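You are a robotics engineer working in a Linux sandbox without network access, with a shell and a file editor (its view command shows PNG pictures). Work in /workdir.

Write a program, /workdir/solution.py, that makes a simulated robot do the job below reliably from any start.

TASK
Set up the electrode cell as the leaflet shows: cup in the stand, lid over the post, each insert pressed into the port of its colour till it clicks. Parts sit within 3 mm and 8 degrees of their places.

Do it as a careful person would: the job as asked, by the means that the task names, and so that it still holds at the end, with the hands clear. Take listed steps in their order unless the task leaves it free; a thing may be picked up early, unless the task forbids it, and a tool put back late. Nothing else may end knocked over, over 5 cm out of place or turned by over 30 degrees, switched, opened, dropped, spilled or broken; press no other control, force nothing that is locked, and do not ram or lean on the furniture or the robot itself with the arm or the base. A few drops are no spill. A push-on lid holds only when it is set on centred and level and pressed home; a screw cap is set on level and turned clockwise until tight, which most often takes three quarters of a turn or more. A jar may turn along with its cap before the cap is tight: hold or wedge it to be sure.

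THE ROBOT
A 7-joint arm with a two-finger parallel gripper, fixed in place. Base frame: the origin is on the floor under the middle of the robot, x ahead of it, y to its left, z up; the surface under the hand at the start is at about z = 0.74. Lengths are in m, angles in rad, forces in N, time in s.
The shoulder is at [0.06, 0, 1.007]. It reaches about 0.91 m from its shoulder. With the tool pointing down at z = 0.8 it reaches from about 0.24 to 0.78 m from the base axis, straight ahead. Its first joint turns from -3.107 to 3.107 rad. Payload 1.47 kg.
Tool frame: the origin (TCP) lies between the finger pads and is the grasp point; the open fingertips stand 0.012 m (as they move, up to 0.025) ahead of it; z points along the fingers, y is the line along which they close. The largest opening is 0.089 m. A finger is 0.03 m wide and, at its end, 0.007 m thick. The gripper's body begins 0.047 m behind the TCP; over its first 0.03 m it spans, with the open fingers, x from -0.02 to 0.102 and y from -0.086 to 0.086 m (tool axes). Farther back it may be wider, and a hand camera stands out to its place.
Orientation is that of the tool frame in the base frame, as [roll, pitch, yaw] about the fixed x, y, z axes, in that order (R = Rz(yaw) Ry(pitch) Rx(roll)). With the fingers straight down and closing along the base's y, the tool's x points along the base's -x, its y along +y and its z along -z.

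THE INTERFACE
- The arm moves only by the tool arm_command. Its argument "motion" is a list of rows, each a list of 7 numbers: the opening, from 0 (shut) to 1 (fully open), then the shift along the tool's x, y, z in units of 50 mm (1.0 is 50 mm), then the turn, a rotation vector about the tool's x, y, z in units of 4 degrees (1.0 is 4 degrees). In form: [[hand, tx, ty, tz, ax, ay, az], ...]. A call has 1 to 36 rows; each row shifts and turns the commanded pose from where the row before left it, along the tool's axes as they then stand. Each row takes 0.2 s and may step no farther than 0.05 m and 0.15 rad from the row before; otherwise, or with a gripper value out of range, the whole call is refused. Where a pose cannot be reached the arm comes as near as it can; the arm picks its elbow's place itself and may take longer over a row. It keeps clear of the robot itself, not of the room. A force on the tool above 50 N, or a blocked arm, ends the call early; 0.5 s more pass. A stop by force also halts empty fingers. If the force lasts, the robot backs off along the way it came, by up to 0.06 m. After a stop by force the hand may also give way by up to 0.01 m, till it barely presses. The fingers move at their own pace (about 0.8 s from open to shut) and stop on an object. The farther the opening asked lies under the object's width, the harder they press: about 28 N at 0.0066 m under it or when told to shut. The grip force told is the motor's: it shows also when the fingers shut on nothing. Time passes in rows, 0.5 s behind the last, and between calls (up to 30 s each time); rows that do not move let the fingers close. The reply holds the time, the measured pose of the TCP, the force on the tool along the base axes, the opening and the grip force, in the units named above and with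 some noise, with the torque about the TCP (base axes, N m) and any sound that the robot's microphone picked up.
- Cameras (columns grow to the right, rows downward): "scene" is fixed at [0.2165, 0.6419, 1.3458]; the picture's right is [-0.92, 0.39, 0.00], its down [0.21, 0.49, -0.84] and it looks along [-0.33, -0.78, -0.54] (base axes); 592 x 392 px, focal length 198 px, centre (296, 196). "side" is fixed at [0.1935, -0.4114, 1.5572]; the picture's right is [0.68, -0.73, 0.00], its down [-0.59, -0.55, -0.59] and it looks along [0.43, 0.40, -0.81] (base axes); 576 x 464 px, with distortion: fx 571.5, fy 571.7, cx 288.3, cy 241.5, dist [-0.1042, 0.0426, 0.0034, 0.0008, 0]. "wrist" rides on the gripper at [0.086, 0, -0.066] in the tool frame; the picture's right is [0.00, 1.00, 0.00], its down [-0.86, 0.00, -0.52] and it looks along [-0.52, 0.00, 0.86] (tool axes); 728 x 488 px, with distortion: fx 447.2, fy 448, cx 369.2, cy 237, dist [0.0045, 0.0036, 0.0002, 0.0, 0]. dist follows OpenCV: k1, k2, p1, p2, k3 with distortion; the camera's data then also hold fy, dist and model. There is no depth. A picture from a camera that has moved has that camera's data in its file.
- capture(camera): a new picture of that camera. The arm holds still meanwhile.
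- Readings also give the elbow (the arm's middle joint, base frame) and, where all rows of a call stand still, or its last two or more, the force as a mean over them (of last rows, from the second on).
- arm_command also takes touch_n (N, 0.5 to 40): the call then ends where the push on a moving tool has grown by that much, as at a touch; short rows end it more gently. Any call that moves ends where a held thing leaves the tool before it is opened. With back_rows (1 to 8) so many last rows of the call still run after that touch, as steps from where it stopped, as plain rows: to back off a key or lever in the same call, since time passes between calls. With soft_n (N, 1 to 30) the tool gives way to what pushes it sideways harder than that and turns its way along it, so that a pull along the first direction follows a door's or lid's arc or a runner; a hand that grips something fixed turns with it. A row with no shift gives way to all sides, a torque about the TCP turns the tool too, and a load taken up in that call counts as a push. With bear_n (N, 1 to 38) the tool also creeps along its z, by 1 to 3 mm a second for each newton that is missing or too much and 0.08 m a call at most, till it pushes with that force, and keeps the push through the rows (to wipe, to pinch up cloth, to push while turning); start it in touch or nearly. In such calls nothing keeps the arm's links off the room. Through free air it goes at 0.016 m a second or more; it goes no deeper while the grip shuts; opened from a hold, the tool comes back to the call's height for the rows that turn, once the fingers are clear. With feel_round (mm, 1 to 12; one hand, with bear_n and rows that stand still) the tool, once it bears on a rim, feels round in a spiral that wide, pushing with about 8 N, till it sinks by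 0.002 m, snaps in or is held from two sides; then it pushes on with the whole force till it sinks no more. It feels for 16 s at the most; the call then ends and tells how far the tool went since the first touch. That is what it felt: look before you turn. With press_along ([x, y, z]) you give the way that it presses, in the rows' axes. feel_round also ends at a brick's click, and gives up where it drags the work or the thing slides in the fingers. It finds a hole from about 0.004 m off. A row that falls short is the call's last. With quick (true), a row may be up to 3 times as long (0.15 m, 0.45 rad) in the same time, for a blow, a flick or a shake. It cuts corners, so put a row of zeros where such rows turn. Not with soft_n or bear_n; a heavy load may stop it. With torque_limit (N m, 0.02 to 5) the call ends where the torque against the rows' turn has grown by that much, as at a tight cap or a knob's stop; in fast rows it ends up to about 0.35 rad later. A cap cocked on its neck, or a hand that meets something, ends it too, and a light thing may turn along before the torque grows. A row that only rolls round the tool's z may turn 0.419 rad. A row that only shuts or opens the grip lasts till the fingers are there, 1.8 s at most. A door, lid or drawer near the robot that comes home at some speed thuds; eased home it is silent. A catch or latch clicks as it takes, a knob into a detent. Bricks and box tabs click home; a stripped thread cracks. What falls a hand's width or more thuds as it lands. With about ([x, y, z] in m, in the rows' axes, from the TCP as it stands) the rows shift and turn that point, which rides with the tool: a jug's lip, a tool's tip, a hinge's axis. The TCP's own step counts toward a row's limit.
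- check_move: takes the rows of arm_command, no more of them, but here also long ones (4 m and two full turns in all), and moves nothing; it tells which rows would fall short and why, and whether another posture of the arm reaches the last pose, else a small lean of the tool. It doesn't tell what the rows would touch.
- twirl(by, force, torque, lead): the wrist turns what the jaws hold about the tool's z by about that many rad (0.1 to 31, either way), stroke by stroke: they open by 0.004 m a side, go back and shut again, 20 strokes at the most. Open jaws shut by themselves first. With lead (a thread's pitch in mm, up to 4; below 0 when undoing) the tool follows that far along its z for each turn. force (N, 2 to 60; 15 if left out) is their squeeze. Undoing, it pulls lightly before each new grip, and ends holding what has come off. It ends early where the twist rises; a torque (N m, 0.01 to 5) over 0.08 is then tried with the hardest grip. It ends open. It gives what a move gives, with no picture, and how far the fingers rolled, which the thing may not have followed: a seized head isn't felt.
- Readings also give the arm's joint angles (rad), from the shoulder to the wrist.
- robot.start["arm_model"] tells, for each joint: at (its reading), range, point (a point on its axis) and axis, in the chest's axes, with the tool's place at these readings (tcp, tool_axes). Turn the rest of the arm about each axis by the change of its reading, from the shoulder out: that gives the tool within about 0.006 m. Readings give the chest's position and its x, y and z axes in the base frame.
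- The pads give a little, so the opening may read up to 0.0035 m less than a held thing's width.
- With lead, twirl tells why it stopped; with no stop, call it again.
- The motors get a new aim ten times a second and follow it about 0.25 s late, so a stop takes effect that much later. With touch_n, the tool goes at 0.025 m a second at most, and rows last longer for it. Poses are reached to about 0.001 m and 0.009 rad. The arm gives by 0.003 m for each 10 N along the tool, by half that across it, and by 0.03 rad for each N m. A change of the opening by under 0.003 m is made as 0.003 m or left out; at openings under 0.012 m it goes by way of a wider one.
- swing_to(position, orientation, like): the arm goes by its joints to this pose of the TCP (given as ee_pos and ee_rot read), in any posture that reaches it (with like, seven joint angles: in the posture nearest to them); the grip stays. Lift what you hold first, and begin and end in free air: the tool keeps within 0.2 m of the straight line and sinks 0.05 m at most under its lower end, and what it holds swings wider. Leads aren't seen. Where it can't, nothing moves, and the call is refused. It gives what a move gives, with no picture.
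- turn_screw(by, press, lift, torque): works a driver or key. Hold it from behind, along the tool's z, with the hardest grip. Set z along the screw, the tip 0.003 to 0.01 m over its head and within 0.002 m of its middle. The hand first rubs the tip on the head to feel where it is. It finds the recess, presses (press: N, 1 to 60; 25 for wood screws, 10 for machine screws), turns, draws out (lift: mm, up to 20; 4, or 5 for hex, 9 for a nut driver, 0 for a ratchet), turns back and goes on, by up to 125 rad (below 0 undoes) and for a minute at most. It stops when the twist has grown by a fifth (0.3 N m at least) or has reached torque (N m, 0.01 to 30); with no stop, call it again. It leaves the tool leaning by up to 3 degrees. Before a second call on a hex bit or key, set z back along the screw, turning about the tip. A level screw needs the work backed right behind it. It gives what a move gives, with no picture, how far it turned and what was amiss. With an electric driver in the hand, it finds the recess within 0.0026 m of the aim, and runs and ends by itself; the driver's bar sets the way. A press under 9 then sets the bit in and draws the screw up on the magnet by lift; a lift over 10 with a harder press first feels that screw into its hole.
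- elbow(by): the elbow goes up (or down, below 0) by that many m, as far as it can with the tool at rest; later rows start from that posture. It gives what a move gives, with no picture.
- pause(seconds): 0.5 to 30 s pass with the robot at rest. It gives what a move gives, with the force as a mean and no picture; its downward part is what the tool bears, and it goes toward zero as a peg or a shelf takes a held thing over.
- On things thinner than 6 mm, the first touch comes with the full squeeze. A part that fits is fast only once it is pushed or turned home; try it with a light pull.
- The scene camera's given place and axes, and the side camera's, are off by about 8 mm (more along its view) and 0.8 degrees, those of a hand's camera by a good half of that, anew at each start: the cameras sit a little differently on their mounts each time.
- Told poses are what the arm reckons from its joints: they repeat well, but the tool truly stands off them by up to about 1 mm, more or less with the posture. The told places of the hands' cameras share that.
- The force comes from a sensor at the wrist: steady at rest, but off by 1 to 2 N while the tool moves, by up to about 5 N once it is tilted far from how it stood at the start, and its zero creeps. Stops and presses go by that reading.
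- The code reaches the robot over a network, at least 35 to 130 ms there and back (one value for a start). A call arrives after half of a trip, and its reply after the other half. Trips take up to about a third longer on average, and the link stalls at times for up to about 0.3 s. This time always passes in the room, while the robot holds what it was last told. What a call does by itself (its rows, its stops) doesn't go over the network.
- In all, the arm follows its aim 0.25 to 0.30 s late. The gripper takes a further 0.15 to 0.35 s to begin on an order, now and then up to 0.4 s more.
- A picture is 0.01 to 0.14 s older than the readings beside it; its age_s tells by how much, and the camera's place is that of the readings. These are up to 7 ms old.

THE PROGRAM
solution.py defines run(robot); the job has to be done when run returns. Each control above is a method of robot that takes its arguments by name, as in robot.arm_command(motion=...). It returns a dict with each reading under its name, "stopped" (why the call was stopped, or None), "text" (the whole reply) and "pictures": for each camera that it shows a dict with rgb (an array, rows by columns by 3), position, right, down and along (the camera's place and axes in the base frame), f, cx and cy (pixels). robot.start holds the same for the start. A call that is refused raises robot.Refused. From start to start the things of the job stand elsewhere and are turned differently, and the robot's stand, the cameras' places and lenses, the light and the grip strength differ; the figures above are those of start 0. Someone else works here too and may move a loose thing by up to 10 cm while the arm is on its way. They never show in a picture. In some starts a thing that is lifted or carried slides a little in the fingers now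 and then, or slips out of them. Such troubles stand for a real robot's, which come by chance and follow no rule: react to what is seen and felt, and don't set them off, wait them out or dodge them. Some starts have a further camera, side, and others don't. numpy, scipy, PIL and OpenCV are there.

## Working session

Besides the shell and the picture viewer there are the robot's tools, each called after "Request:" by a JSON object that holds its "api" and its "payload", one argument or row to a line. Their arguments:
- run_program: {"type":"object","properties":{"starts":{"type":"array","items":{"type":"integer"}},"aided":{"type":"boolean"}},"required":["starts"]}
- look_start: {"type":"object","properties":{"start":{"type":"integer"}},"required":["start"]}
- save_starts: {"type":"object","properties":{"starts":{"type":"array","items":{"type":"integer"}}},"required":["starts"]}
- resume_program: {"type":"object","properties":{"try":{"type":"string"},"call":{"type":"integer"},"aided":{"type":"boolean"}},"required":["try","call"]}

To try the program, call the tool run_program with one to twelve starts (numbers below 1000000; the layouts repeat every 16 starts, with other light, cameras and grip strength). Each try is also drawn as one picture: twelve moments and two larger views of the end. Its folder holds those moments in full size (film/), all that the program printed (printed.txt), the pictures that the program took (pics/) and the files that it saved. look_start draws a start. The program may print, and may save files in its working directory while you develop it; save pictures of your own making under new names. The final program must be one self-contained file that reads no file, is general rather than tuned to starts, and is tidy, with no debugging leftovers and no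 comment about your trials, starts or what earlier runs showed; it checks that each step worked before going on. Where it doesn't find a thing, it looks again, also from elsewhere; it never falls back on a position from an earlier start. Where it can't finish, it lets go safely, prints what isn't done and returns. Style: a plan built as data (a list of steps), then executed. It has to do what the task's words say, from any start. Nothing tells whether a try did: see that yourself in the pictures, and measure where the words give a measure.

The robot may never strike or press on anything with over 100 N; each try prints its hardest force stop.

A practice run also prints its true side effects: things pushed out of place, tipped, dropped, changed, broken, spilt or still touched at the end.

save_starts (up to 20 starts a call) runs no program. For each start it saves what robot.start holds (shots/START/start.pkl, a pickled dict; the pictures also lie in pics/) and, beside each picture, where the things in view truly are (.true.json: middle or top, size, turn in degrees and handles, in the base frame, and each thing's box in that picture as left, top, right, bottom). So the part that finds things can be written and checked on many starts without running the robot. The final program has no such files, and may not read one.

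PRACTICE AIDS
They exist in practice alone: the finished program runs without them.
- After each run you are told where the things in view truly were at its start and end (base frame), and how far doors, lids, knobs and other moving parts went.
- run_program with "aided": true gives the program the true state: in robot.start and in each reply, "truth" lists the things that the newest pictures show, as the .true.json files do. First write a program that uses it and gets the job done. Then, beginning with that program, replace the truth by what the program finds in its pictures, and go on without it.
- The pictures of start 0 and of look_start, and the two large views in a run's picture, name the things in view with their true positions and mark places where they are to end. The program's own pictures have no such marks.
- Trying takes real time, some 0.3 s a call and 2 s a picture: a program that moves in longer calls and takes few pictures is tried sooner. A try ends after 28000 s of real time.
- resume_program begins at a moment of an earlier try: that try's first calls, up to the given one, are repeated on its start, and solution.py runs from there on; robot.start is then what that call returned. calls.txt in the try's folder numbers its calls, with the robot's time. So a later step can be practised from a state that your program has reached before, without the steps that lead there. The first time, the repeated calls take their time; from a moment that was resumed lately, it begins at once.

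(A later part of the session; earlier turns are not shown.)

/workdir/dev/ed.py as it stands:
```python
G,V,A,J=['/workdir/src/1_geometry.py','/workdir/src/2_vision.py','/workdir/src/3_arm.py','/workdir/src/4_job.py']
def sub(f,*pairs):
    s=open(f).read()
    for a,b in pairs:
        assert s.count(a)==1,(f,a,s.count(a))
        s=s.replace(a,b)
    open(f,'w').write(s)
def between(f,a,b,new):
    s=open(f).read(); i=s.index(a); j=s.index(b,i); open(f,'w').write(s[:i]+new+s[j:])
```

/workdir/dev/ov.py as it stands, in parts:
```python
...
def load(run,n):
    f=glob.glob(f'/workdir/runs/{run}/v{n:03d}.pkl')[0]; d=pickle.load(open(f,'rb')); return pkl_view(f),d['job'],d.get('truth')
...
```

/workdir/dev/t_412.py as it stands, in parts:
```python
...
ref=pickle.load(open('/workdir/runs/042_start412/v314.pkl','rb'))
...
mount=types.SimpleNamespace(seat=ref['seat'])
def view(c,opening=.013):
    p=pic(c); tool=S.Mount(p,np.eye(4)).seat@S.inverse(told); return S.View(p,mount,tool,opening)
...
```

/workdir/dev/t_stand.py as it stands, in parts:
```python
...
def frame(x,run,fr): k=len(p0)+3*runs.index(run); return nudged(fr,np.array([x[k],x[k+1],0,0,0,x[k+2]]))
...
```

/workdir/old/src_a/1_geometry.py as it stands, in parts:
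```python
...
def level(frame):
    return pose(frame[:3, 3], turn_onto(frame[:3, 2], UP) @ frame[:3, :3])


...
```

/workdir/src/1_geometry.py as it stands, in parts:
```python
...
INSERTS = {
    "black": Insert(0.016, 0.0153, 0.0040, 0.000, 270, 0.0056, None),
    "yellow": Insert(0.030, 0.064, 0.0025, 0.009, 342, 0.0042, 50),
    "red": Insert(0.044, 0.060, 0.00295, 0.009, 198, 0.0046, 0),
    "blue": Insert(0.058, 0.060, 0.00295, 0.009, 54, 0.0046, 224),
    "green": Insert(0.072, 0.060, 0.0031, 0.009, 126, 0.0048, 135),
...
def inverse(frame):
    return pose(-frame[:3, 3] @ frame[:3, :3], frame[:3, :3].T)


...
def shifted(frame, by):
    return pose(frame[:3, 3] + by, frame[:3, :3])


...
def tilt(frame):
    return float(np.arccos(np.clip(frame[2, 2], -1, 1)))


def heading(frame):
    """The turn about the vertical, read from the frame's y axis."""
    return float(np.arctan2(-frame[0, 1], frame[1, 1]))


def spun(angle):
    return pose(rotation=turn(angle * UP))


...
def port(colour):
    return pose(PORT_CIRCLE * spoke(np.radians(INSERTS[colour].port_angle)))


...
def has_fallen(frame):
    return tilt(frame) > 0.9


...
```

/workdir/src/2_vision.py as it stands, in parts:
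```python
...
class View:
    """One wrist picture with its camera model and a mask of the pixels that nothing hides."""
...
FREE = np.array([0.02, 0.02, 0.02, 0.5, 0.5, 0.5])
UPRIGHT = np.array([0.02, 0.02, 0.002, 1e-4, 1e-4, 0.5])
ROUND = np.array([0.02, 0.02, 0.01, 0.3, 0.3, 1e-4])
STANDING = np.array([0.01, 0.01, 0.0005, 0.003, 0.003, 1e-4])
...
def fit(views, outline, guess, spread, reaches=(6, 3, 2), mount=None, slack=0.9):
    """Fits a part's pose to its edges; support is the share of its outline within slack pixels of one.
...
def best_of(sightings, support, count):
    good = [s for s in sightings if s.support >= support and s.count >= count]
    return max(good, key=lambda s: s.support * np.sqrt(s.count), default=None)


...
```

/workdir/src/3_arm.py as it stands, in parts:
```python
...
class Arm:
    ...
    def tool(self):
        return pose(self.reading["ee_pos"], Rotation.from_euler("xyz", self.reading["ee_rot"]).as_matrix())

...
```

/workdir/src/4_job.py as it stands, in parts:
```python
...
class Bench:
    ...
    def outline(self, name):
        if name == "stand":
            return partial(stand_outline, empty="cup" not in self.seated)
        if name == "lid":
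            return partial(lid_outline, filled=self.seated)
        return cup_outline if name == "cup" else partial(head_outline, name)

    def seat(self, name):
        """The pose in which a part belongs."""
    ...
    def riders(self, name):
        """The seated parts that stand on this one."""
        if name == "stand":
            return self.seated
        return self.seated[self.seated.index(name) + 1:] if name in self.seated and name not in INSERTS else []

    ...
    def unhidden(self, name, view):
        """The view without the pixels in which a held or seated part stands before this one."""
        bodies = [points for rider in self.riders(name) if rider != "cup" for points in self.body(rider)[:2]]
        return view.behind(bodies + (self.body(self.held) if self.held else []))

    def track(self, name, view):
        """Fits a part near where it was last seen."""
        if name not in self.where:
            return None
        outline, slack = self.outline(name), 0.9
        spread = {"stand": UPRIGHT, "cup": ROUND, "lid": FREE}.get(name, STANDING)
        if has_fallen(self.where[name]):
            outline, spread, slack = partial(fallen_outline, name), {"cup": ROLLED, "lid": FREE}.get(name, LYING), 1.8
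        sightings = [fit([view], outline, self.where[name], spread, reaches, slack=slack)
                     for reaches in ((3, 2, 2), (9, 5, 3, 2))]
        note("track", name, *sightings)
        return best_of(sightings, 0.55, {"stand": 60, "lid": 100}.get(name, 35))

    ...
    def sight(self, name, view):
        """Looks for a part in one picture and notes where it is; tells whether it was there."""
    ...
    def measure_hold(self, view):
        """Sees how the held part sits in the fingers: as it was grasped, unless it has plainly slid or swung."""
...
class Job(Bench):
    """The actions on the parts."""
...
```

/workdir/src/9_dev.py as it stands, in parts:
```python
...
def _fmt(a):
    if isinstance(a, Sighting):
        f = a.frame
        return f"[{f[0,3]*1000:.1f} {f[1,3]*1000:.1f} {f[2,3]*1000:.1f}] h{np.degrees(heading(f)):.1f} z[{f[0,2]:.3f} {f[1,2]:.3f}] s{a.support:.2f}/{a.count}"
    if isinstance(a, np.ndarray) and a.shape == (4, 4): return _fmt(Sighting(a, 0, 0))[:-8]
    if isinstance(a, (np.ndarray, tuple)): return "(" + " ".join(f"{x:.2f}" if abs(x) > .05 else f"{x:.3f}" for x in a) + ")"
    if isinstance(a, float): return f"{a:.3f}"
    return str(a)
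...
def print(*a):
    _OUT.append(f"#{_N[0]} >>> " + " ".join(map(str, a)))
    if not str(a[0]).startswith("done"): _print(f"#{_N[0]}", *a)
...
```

View /tmp/a.png

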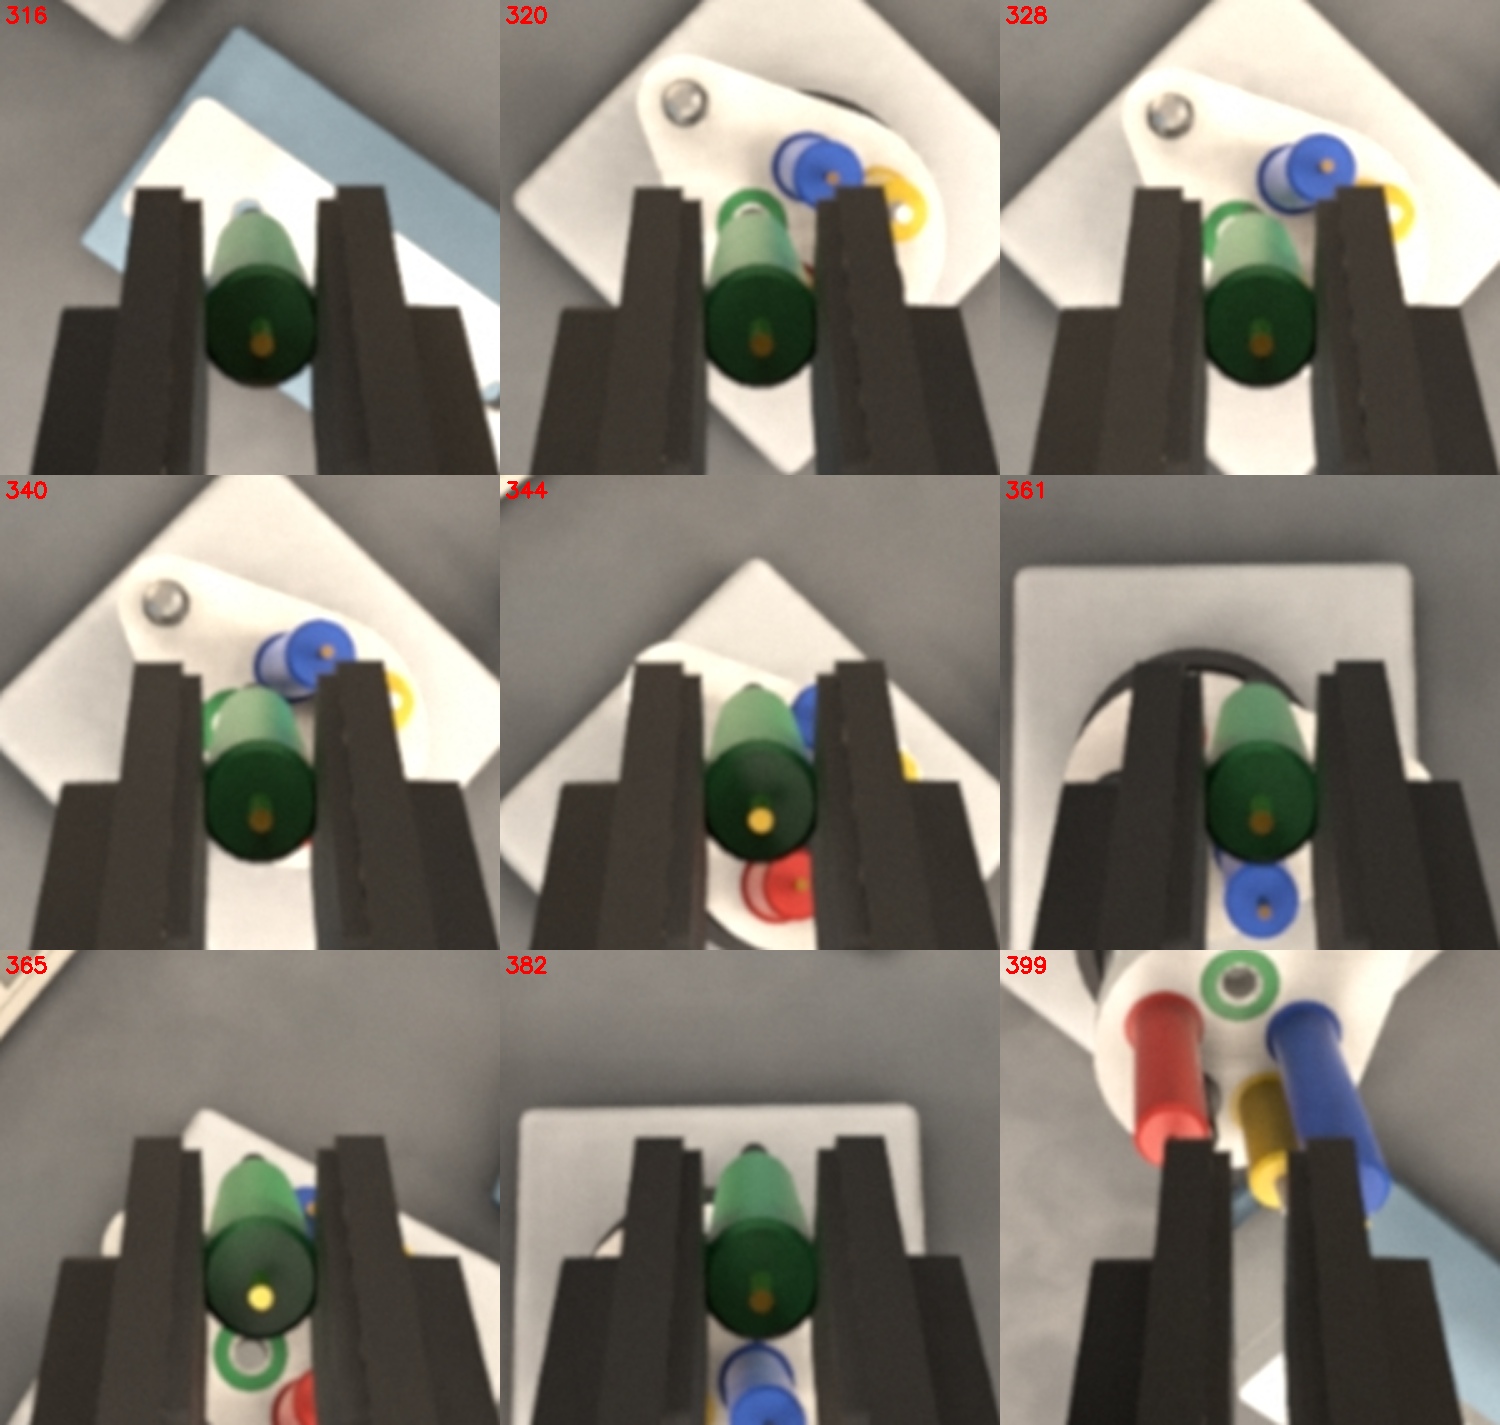

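```bash
cd /workdir/dev; cat > t_tmp.py <<'EOF'
from t_412 import *
st=pickle.load(open('/workdir/shots/0/start.pkl','rb'))
j=S.Job(types.SimpleNamespace(start=st)); vars(j).update(ref['job']); j.arm.mount=mount
def at(v):
    j.arm.reading=dict(j.arm.reading,ee_pos=v.tool[:3,3],ee_rot=S.Rotation.from_matrix(v.tool[:3,:3]).as_euler('xyz'),grip_width=.013,finger_force=28)
held=j.held; j.held=None; print(j.seated)
for c in (282,): v=view(c,.006); at(v); j.sight('lid',v)
j.held=held
for c in (316,320,324,328,340,344,361,365,382):
    v=view(c); at(v); j.measure_hold(v); 
    if c>316: j.sight('lid',v)
    print(c,'|'.join(o[3:] for o in S._OUT if 'slid' not in o)[-330:]); S._OUT.clear()
EOF
python3 t_tmp.py; cat > t_seat.py <<'EOF'
import glob,pickle,numpy as np
rows=[]
for r in sorted(glob.glob('/workdir/runs/0[234]*')):
    for f in sorted(glob.glob(r+'/v*.pkl')):
        d=pickle.load(open(f,'rb')); j=d.get('job',{})
        if 'lid' in j.get('seated',[]) and 'lid' in j['where']:
            t=[t for t in d.get('truth') or [] if t['name']=='cell lid']
            if t: rows.append((t[0].get('tilt',0),t[0]['centre'][2],np.degrees(np.arccos(min(1,j['where']['lid'][2,2]))),j['where']['lid'][2,3],j['where']['stand'][2,3]))
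a=np.array(rows); print(len(a)); print(np.percentile(a,[0,1,10,50,90,99,100],axis=0).round(4))
EOF
python3 t_seat.py
```

```text
['cup', 'lid', 'black', 'yellow', 'red', 'blue']
316 track lid [735.2 90.1 844.0] h-82.1 z[-0.004 0.011] s0.92/183 [735.2 90.1 844.1] h-82.1 z[-0.003 0.009] s0.92/183|hold green moved (-0.026 1.42 -0.19) (-0.07 -0.07 0.000) [20.3 1.4 81.9] h-0.0 z[-0.295 0.001] s0.21/73
320  [734.4 90.7 844.3] h-82.3 z[0.029 0.143] s0.98/48 [736.0 89.9 846.6] h-80.7 z[-0.113 0.384] s0.75/51|track stand [734.6 90.5 761.5] h-82.1 z[-0.000 -0.000] s1.00/69 [734.6 90.5 761.5] h-82.1 z[-0.000 -0.000] s1.00/69|track lid [734.9 91.5 854.0] h-81.2 z[-0.077 -0.011] s0.75/60 [735.7 90.3 847.3] h-82.2 z[-0.093 0.333] s0.76/63
324 733.6 89.6 848.3] h-81.9 z[0.056 -0.194] s0.98/91 [733.6 89.6 848.4] h-81.9 z[0.056 -0.195] s0.98/90|track stand [733.8 90.0 762.9] h-82.1 z[-0.000 -0.000] s0.95/104 [733.8 90.0 762.9] h-82.1 z[-0.000 -0.000] s0.95/104|track lid [733.6 89.6 848.3] h-82.0 z[0.056 -0.193] s1.00/86 [733.6 89.6 848.2] h-82.0 z[0.055 -0.191] s1.00/86
328 lid [734.3 90.1 849.7] h-81.8 z[0.124 -0.180] s0.67/48 [734.0 91.5 849.4] h-82.7 z[0.035 0.311] s0.66/47|track stand [733.9 90.9 761.7] h-82.1 z[-0.000 -0.000] s1.00/68 [733.9 90.9 761.7] h-82.1 z[-0.000 -0.000] s1.00/68|track lid [733.8 91.1 845.6] h-82.8 z[0.036 0.106] s0.49/45 [734.0 91.2 846.6] h-82.5 z[0.015 0.270] s0.66/47
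340  [733.5 91.8 851.9] h-81.4 z[-0.234 0.005] s0.52/44 [738.4 90.2 856.9] h-82.9 z[0.368 -0.273] s0.64/45|track stand [734.2 90.9 761.4] h-82.1 z[-0.000 -0.000] s1.00/68 [734.2 90.9 761.5] h-82.2 z[-0.000 -0.000] s1.00/68|track lid [733.4 92.0 853.6] h-81.4 z[-0.282 0.002] s0.59/44 [738.0 90.1 855.5] h-82.8 z[0.347 -0.260] s0.63/46
344 ved (0.10 0.67 0.23) (0.23 0.06 -0.000) [20.1 0.7 81.5] h0.1 z[-0.298 -0.004] s0.06/68|track lid [734.5 91.5 845.8] h-84.1 z[0.111 0.287] s1.00/16 [734.0 90.9 845.2] h-83.0 z[0.067 0.203] s1.00/17|track stand [733.9 90.9 761.3] h-82.1 z[-0.000 -0.000] s0.98/59 [733.9 90.9 761.3] h-82.1 z[-0.000 -0.000] s0.98/58|search stand None
361 [734.9 89.0 844.2] h-80.8 z[-0.037 -0.033] s0.64/11 [731.8 87.2 849.3] h-73.7 z[-0.379 -0.098] s0.71/14|track stand [734.5 89.1 761.7] h-82.2 z[-0.000 -0.000] s1.00/69 [734.5 89.1 761.7] h-82.2 z[-0.000 -0.000] s1.00/69|track lid [735.1 89.5 844.7] h-85.4 z[-0.018 0.007] s0.70/10 [735.2 89.5 845.3] h-81.9 z[-0.012 0.002] s0.67/9
365 0.05 -0.21 0.12) (-0.038 0.030 0.000) [20.1 -0.2 81.6] h-0.0 z[-0.297 0.001] s0.06/67|track lid [734.4 90.7 863.5] h-82.0 z[0.387 0.085] s1.00/27 [733.6 90.2 848.2] h-84.4 z[0.302 -0.002] s1.00/26|track stand [734.7 91.1 762.2] h-82.7 z[-0.000 -0.000] s1.00/23 [734.8 91.1 762.1] h-82.7 z[-0.000 -0.000] s1.00/23|search stand None
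382 .05 -0.30 0.15) (0.06 0.032 0.000) [20.1 -0.3 81.6] h0.0 z[-0.297 -0.001] s0.09/69|track lid [734.6 88.2 843.4] h-82.3 z[-0.092 -0.025] s0.95/19 [734.6 88.7 847.1] h-82.7 z[-0.003 -0.032] s0.94/18|track stand [734.8 89.2 761.6] h-82.2 z[-0.000 -0.000] s1.00/56 [734.8 89.2 761.6] h-82.2 z[-0.000 -0.000] s1.00/56|search stand None
2561
[[0.     0.834  0.     0.84   0.76  ]
 [0.     0.834  0.0404 0.8431 0.7605]
 [0.     0.834  0.0693 0.8437 0.7611]
 [0.     0.834  0.1956 0.844  0.7615]
 [0.     0.834  0.3414 0.8449 0.7617]
 [0.     0.834  1.6168 0.8452 0.7623]
 [0.     0.834  3.6571 0.847  0.7651]]
```

```bash
cd /workdir/dev; cat > t_tmp.py <<'EOF'
from t_412 import *
st=pickle.load(open('/workdir/shots/0/start.pkl','rb'))
j=S.Job(types.SimpleNamespace(start=st)); vars(j).update(ref['job']); j.arm.mount=mount
def at(v):
    j.arm.reading=dict(j.arm.reading,ee_pos=v.tool[:3,3],ee_rot=S.Rotation.from_matrix(v.tool[:3,:3]).as_euler('xyz'),grip_width=.013,finger_force=28)
j.held=None
v=view(282,.006); at(v); j.sight('lid',v)
v=view(311,.021); at(v); j.sight('green',v)
j.held='green'; j.grasp=j.hold=S.inverse(S.shifted(view(316).tool,-.075*S.UP))@j.where['green']
S._OUT.clear()
for c in (316,320,324,328,340,344,361,365,382):
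    v=view(c); at(v); j.measure_hold(v); 
    ok=c>316 and j.sight('lid',v)
    print(c,ok,S._fmt(j.where['lid']),'hold',S._fmt(v.tool@j.hold)[-16:],[o[-9:] for o in S._OUT if 'hold' in o],[o[-50:] for o in S._OUT if 'track lid' in o][-1:]); S._OUT.clear()
EOF
python3 t_tmp.py
```

```text
316 False [735.2 90.1 844.0] h-82.1 z[-0.004 0.011] hold  z[0.001 -0.001] [' s0.69/62'] []
320 True [733.8 90.4 844.4] h-82.4 z[-0.017 -0.024] hold  z[0.121 -0.086] [' s1.00/22'] ['33.8 90.4 844.4] h-82.4 z[-0.017 -0.024] s0.83/110']
324 True [733.4 89.9 843.7] h-82.1 z[-0.027 -0.057] hold 7 z[0.298 0.033] [' s1.00/23'] ['33.3 89.9 843.8] h-82.1 z[-0.035 -0.027] s0.99/173']
328 True [733.3 90.5 849.2] h-82.0 z[0.014 -0.121] hold  z[0.089 -0.008] [' s1.00/23'] ['733.3 90.5 849.2] h-82.0 z[0.014 -0.121] s0.65/101']
340 False [733.5 90.6 848.9] h-82.0 z[0.014 -0.121] hold 6 z[0.081 0.009] [' s1.00/23'] ['[733.5 89.6 850.4] h-81.2 z[0.035 -0.224] s0.59/81']
344 False [733.2 90.6 848.8] h-81.9 z[0.014 -0.121] hold  z[-0.034 0.098] [' s0.96/23'] ['[733.4 90.1 843.7] h-82.0 z[0.006 -0.032] s0.96/47']
361 False [733.8 88.7 849.3] h-82.1 z[0.014 -0.121] hold  z[-0.040 0.092] [' s1.00/23'] ['734.3 88.6 872.0] h-80.7 z[-0.369 -0.028] s0.62/39']
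365 False [733.8 88.7 849.3] h-82.1 z[0.014 -0.121] hold  z[-0.096 0.165] [' s0.68/22'] ['734.9 90.6 852.7] h-79.3 z[-0.396 -0.115] s0.88/72']
382 False [734.1 88.9 849.2] h-82.1 z[0.014 -0.121] hold  z[-0.022 0.004] [' s0.88/26'] ['734.6 88.1 843.8] h-82.4 z[-0.046 -0.020] s0.73/30']
```

```bash
cd /workdir; cat > /tmp/e.py <<'EOF'
import sys; sys.path.insert(0,'/workdir/dev')
from ed import *
sub(J,('''        """Fits a part near where it was last seen."""
''','''        """Fits a part near where it was last seen; the lid, checked before it takes inserts, is then known level."""
'''),('''        outline, slack = self.outline(name), 0.9
        spread = {"stand": UPRIGHT, "cup": ROUND, "lid": FREE}.get(name, STANDING)
        if has_fallen(self.where[name]):
''','''        outline, guess, slack = self.outline(name), self.where[name], 0.9
        spread = {"stand": UPRIGHT, "cup": ROUND, "lid": FREE}.get(name, STANDING)
        if name == "lid" and (self.held in INSERTS or self.riders(name)):
            guess, spread = shifted(spun(heading(guess)), (*guess[:2, 3], self.seat(name)[2, 3])), UPRIGHT
        elif has_fallen(guess):
'''),('''        sightings = [fit([view], outline, self.where[name], spread, reaches, slack=slack)
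                     for reaches in ((3, 2, 2), (9, 5, 3, 2))]
''','''        sightings = [fit([view], outline, guess, spread, reaches, slack=slack) for reaches in ((3, 2, 2), (9, 5, 3, 2))]
'''))
EOF
python3 /tmp/e.py; cd dev; python3 t_tmp.py | cut -c1-170; cat > t_level.py <<'EOF'
from t_412 import *
from multiprocessing import Pool
st=pickle.load(open('/workdir/shots/0/start.pkl','rb'))
def one(f):
    d=pickle.load(open(f,'rb')); jb=d.get('job',{})
    if 'lid' not in jb.get('seated',[]) or 'lid' not in jb['where']: return None
    j=S.Job(types.SimpleNamespace(start=st)); vars(j).update(jb); j.arm.mount.seat=d['seat']
    if not (j.held in S.INSERTS or j.riders('lid')): return None
    j.arm.reading=dict(j.arm.reading,ee_pos=d['ee_pos'],ee_rot=d['ee_rot'],grip_width=d['grip_width'])
    if np.linalg.norm(np.array(d['ee_pos'])[:2]-j.where['lid'][:2,3])>.05: return None
    p=dict(d); p['rgb']=cv2.imdecode(d['rgb'],1); v=j.unhidden('lid',S.View(p,j.arm.mount,j.arm.tool,d['grip_width']))
    a=S.best_of([S.fit([v],j.outline('lid'),j.where['lid'],S.FREE,r) for r in ((3,2,2),(9,5,3,2))],.55,100); b=j.track('lid',v)
    if not(a and b): return (bool(a),bool(b),*[np.nan]*6)
    c=j.held if j.held in S.INSERTS else j.seated[-1]; e=1000*((a.frame@S.port(c))-(b.frame@S.port(c)))[:3,3]
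    return (1,1,np.linalg.norm(e[:2]),abs(e[2]),a.support,b.support,np.degrees(S.tilt(a.frame)),b.frame[2,3]*1000)
if __name__=='__main__':
    fs=[f for r in sorted(glob.glob('/workdir/runs/0[234]*')) for f in sorted(glob.glob(r+'/v*.pkl')) if int(f[-7:-4])>80]
    a=np.array([r for r in Pool(2).map(one,fs,20) if r],float); print(len(a),'free only',(a[:,0]>a[:,1]).sum(),'level only',(a[:,0]<a[:,1]).sum(),'neither',(a[:,:2].sum(1)==0).sum())
    np.set_printoptions(suppress=True); print(np.nanpercentile(a[:,2:],[0,1,10,50,90,99,100],axis=0).round(2))
EOF
time python3 t_level.py
```

```text
316 False [735.2 90.1 843.9] h-82.1 z[-0.000 0.000] hold  z[0.001 -0.001] [' s0.69/62'] []
320 True [733.9 90.4 843.9] h-82.3 z[-0.000 -0.000] hold  z[0.121 -0.086] [' s1.00/22'] ['33.9 90.4 843.9] h-82.3 z[-0.000 -0.000] s0.81/113']
324 True [733.5 90.0 843.6] h-82.3 z[-0.000 0.000] hold 7 z[0.298 0.033] [' s1.00/23'] ['733.5 90.0 843.6] h-82.3 z[-0.000 0.000] s0.99/177']
328 True [733.4 90.6 845.0] h-82.2 z[-0.000 -0.000] hold  z[0.089 -0.008] [' s1.00/23'] ['33.4 90.6 845.0] h-82.2 z[-0.000 -0.000] s0.67/110']
340 True [733.5 90.3 844.2] h-82.4 z[-0.000 -0.000] hold 6 z[0.081 0.009] [' s1.00/23'] ['33.5 90.3 844.2] h-82.4 z[-0.000 -0.000] s0.63/102']
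344 False [732.7 92.3 845.1] h-82.2 z[0.000 -0.000] hold  z[-0.034 0.098] [' s0.96/23'] ['733.4 90.2 843.6] h-82.1 z[-0.000 -0.000] s0.97/36']
361 False [733.3 90.5 845.8] h-82.4 z[0.000 -0.000] hold  z[-0.040 0.092] [' s1.00/23'] ['[734.2 88.2 844.1] h-81.2 z[-0.000 0.000] s0.58/45']
365 False [733.3 90.5 845.8] h-82.4 z[0.000 -0.000] hold  z[-0.096 0.165] [' s0.68/22'] ['[733.7 89.8 843.8] h-82.4 z[0.000 -0.000] s0.92/63']
382 False [733.6 90.7 845.7] h-82.4 z[0.000 -0.000] hold  z[-0.022 0.004] [' s0.88/26'] ['[735.6 88.2 842.5] h-89.1 z[0.000 -0.000] s0.56/25']
290 free only 0 level only 0 neither 102
[[  0.     0.     0.76   0.77   0.02 842.87]
 [  0.     0.     0.85   0.85   0.04 843.03]
 [  0.01   0.01   0.97   0.97   0.08 843.47]
 [  0.03   0.07   0.99   0.99   0.24 844.05]
 [  0.08   0.49   1.     1.     1.43 844.63]
 [  0.13   0.83   1.     1.     2.78 845.38]
 [  0.15   1.21   1.     1.     3.66 845.79]]
real	0m10.865s
user	0m19.215s
sys	0m1.202s
```

```bash
cd /workdir/dev; cat > t_tmp2.py <<'EOF'
from t_level import *
import collections
if __name__=='__main__':
    fs=[f for r in sorted(glob.glob('/workdir/runs/0[234]*')) for f in sorted(glob.glob(r+'/v*.pkl')) if int(f[-7:-4])>80]
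    R=Pool(2).map(one,fs,20); c=collections.Counter((f.split('/')[3],bool(r[1])) for f,r in zip(fs,R) if r)
    print([(k[0],n,c[(k[0],True)]) for k,n in c.items() if not k[1]])
EOF
python3 t_tmp2.py
```

```text
[('020_start112', 2, 4), ('020_start118', 2, 6), ('020_start121', 2, 4), ('026_start304', 2, 2), ('026_start305', 2, 2), ('026_start306', 16, 8), ('026_start310', 2, 2), ('026_start312', 2, 2), ('026_start313', 2, 2), ('026_start315', 2, 2), ('027_start306', 2, 3), ('027_start311', 2, 3), ('027_start317', 2, 3), ('027_start322', 2, 3), ('028_start301', 2, 3), ('028_start302', 2, 2), ('028_start305', 2, 2), ('028_start310', 2, 2), ('028_start315', 2, 2), ('028_start317', 2, 2), ('029_start333', 2, 2), ('029_start334', 4, 7), ('029_start336', 2, 13), ('029_start337', 2, 7), ('030_start340', 4, 6), ('030_start342', 2, 8), ('030_start343', 4, 10), ('030_start344', 2, 2), ('030_start345', 2, 2), ('030_start346', 2, 2), ('033_start350', 2, 3), ('033_start351', 2, 3), ('033_start352', 2, 2), ('033_start354', 2, 2), ('033_start355', 2, 3), ('033_start356', 2, 2), ('033_start357', 2, 11), ('033_start358', 2, 6), ('033_start360', 2, 2), ('033_start361', 2, 3), ('037_start357', 2, 3)]
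```

```bash
cd /workdir/dev; cat > t_tmp2.py <<'EOF'
import glob,pickle,numpy as np
rows=[]
for r in sorted(glob.glob('/workdir/runs/0[1234]*')):
    for f in sorted(glob.glob(r+'/v*.pkl')):
        if not 50<int(f[-7:-4])<260: continue
        d=pickle.load(open(f,'rb')); j=d.get('job',{})
        if 'cup' in j.get('seated',[]) and 'cup' in j.get('where',{}) and 'black' not in j['seated'] and 'stand' in j['where']:
            t=[t for t in d.get('truth') or [] if t['name']=='glass cell cup']; c,s=j['where']['cup'],j['where']['stand']
            if t: rows.append((t[0].get('tilt',0),np.degrees(np.arccos(min(1,c[2,2]))),1000*(c[2,3]-s[2,3]-.07),1000*np.linalg.norm((c-s)[:2,3])))
a=np.array(rows); print(len(a)); np.set_printoptions(suppress=True); print(np.percentile(a,[0,1,10,50,90,99,100],axis=0).round(2))
EOF
python3 t_tmp2.py
```

```text
1802
[[ 0.    0.   -1.93  0.  ]
 [ 0.    0.   -0.31  0.  ]
 [ 0.    0.03  0.17  0.32]
 [ 0.    0.19  0.72  0.71]
 [ 0.    0.81  1.14  1.17]
 [ 0.    4.33  1.66  1.58]
 [ 0.    5.08  2.11  2.12]]
```

```bash
cd /workdir; cp -r src old/src_043; python3 dev/clean.py; grep -n "note(\|pickle\|open(\|truth" solution.py; python3 -c "import solution"; cp solution.py old/solution_043.py; diff old/solution_040.py solution.py
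```

```text
unused ['run']
unused local cup_outline {'_eye'}
undefined []
1735 lines
1138c1138
<         """Fits a part near where it was last seen."""
---
>         """Fits a part near where it was last seen; the lid, checked before it takes inserts, is then known level."""
1141c1141
<         outline, slack = self.outline(name), 0.9
---
>         outline, guess, slack = self.outline(name), self.where[name], 0.9
1143c1143,1145
<         if has_fallen(self.where[name]):
---
>         if name == "lid" and (self.held in INSERTS or self.riders(name)):
>             guess, spread = shifted(spun(heading(guess)), (*guess[:2, 3], self.seat(name)[2, 3])), UPRIGHT
>         elif has_fallen(guess):
1145,1146c1147
<         sightings = [fit([view], outline, self.where[name], spread, reaches, slack=slack)
<                      for reaches in ((3, 2, 2), (9, 5, 3, 2))]
---
>         sightings = [fit([view], outline, guess, spread, reaches, slack=slack) for reaches in ((3, 2, 2), (9, 5, 3, 2))]
```

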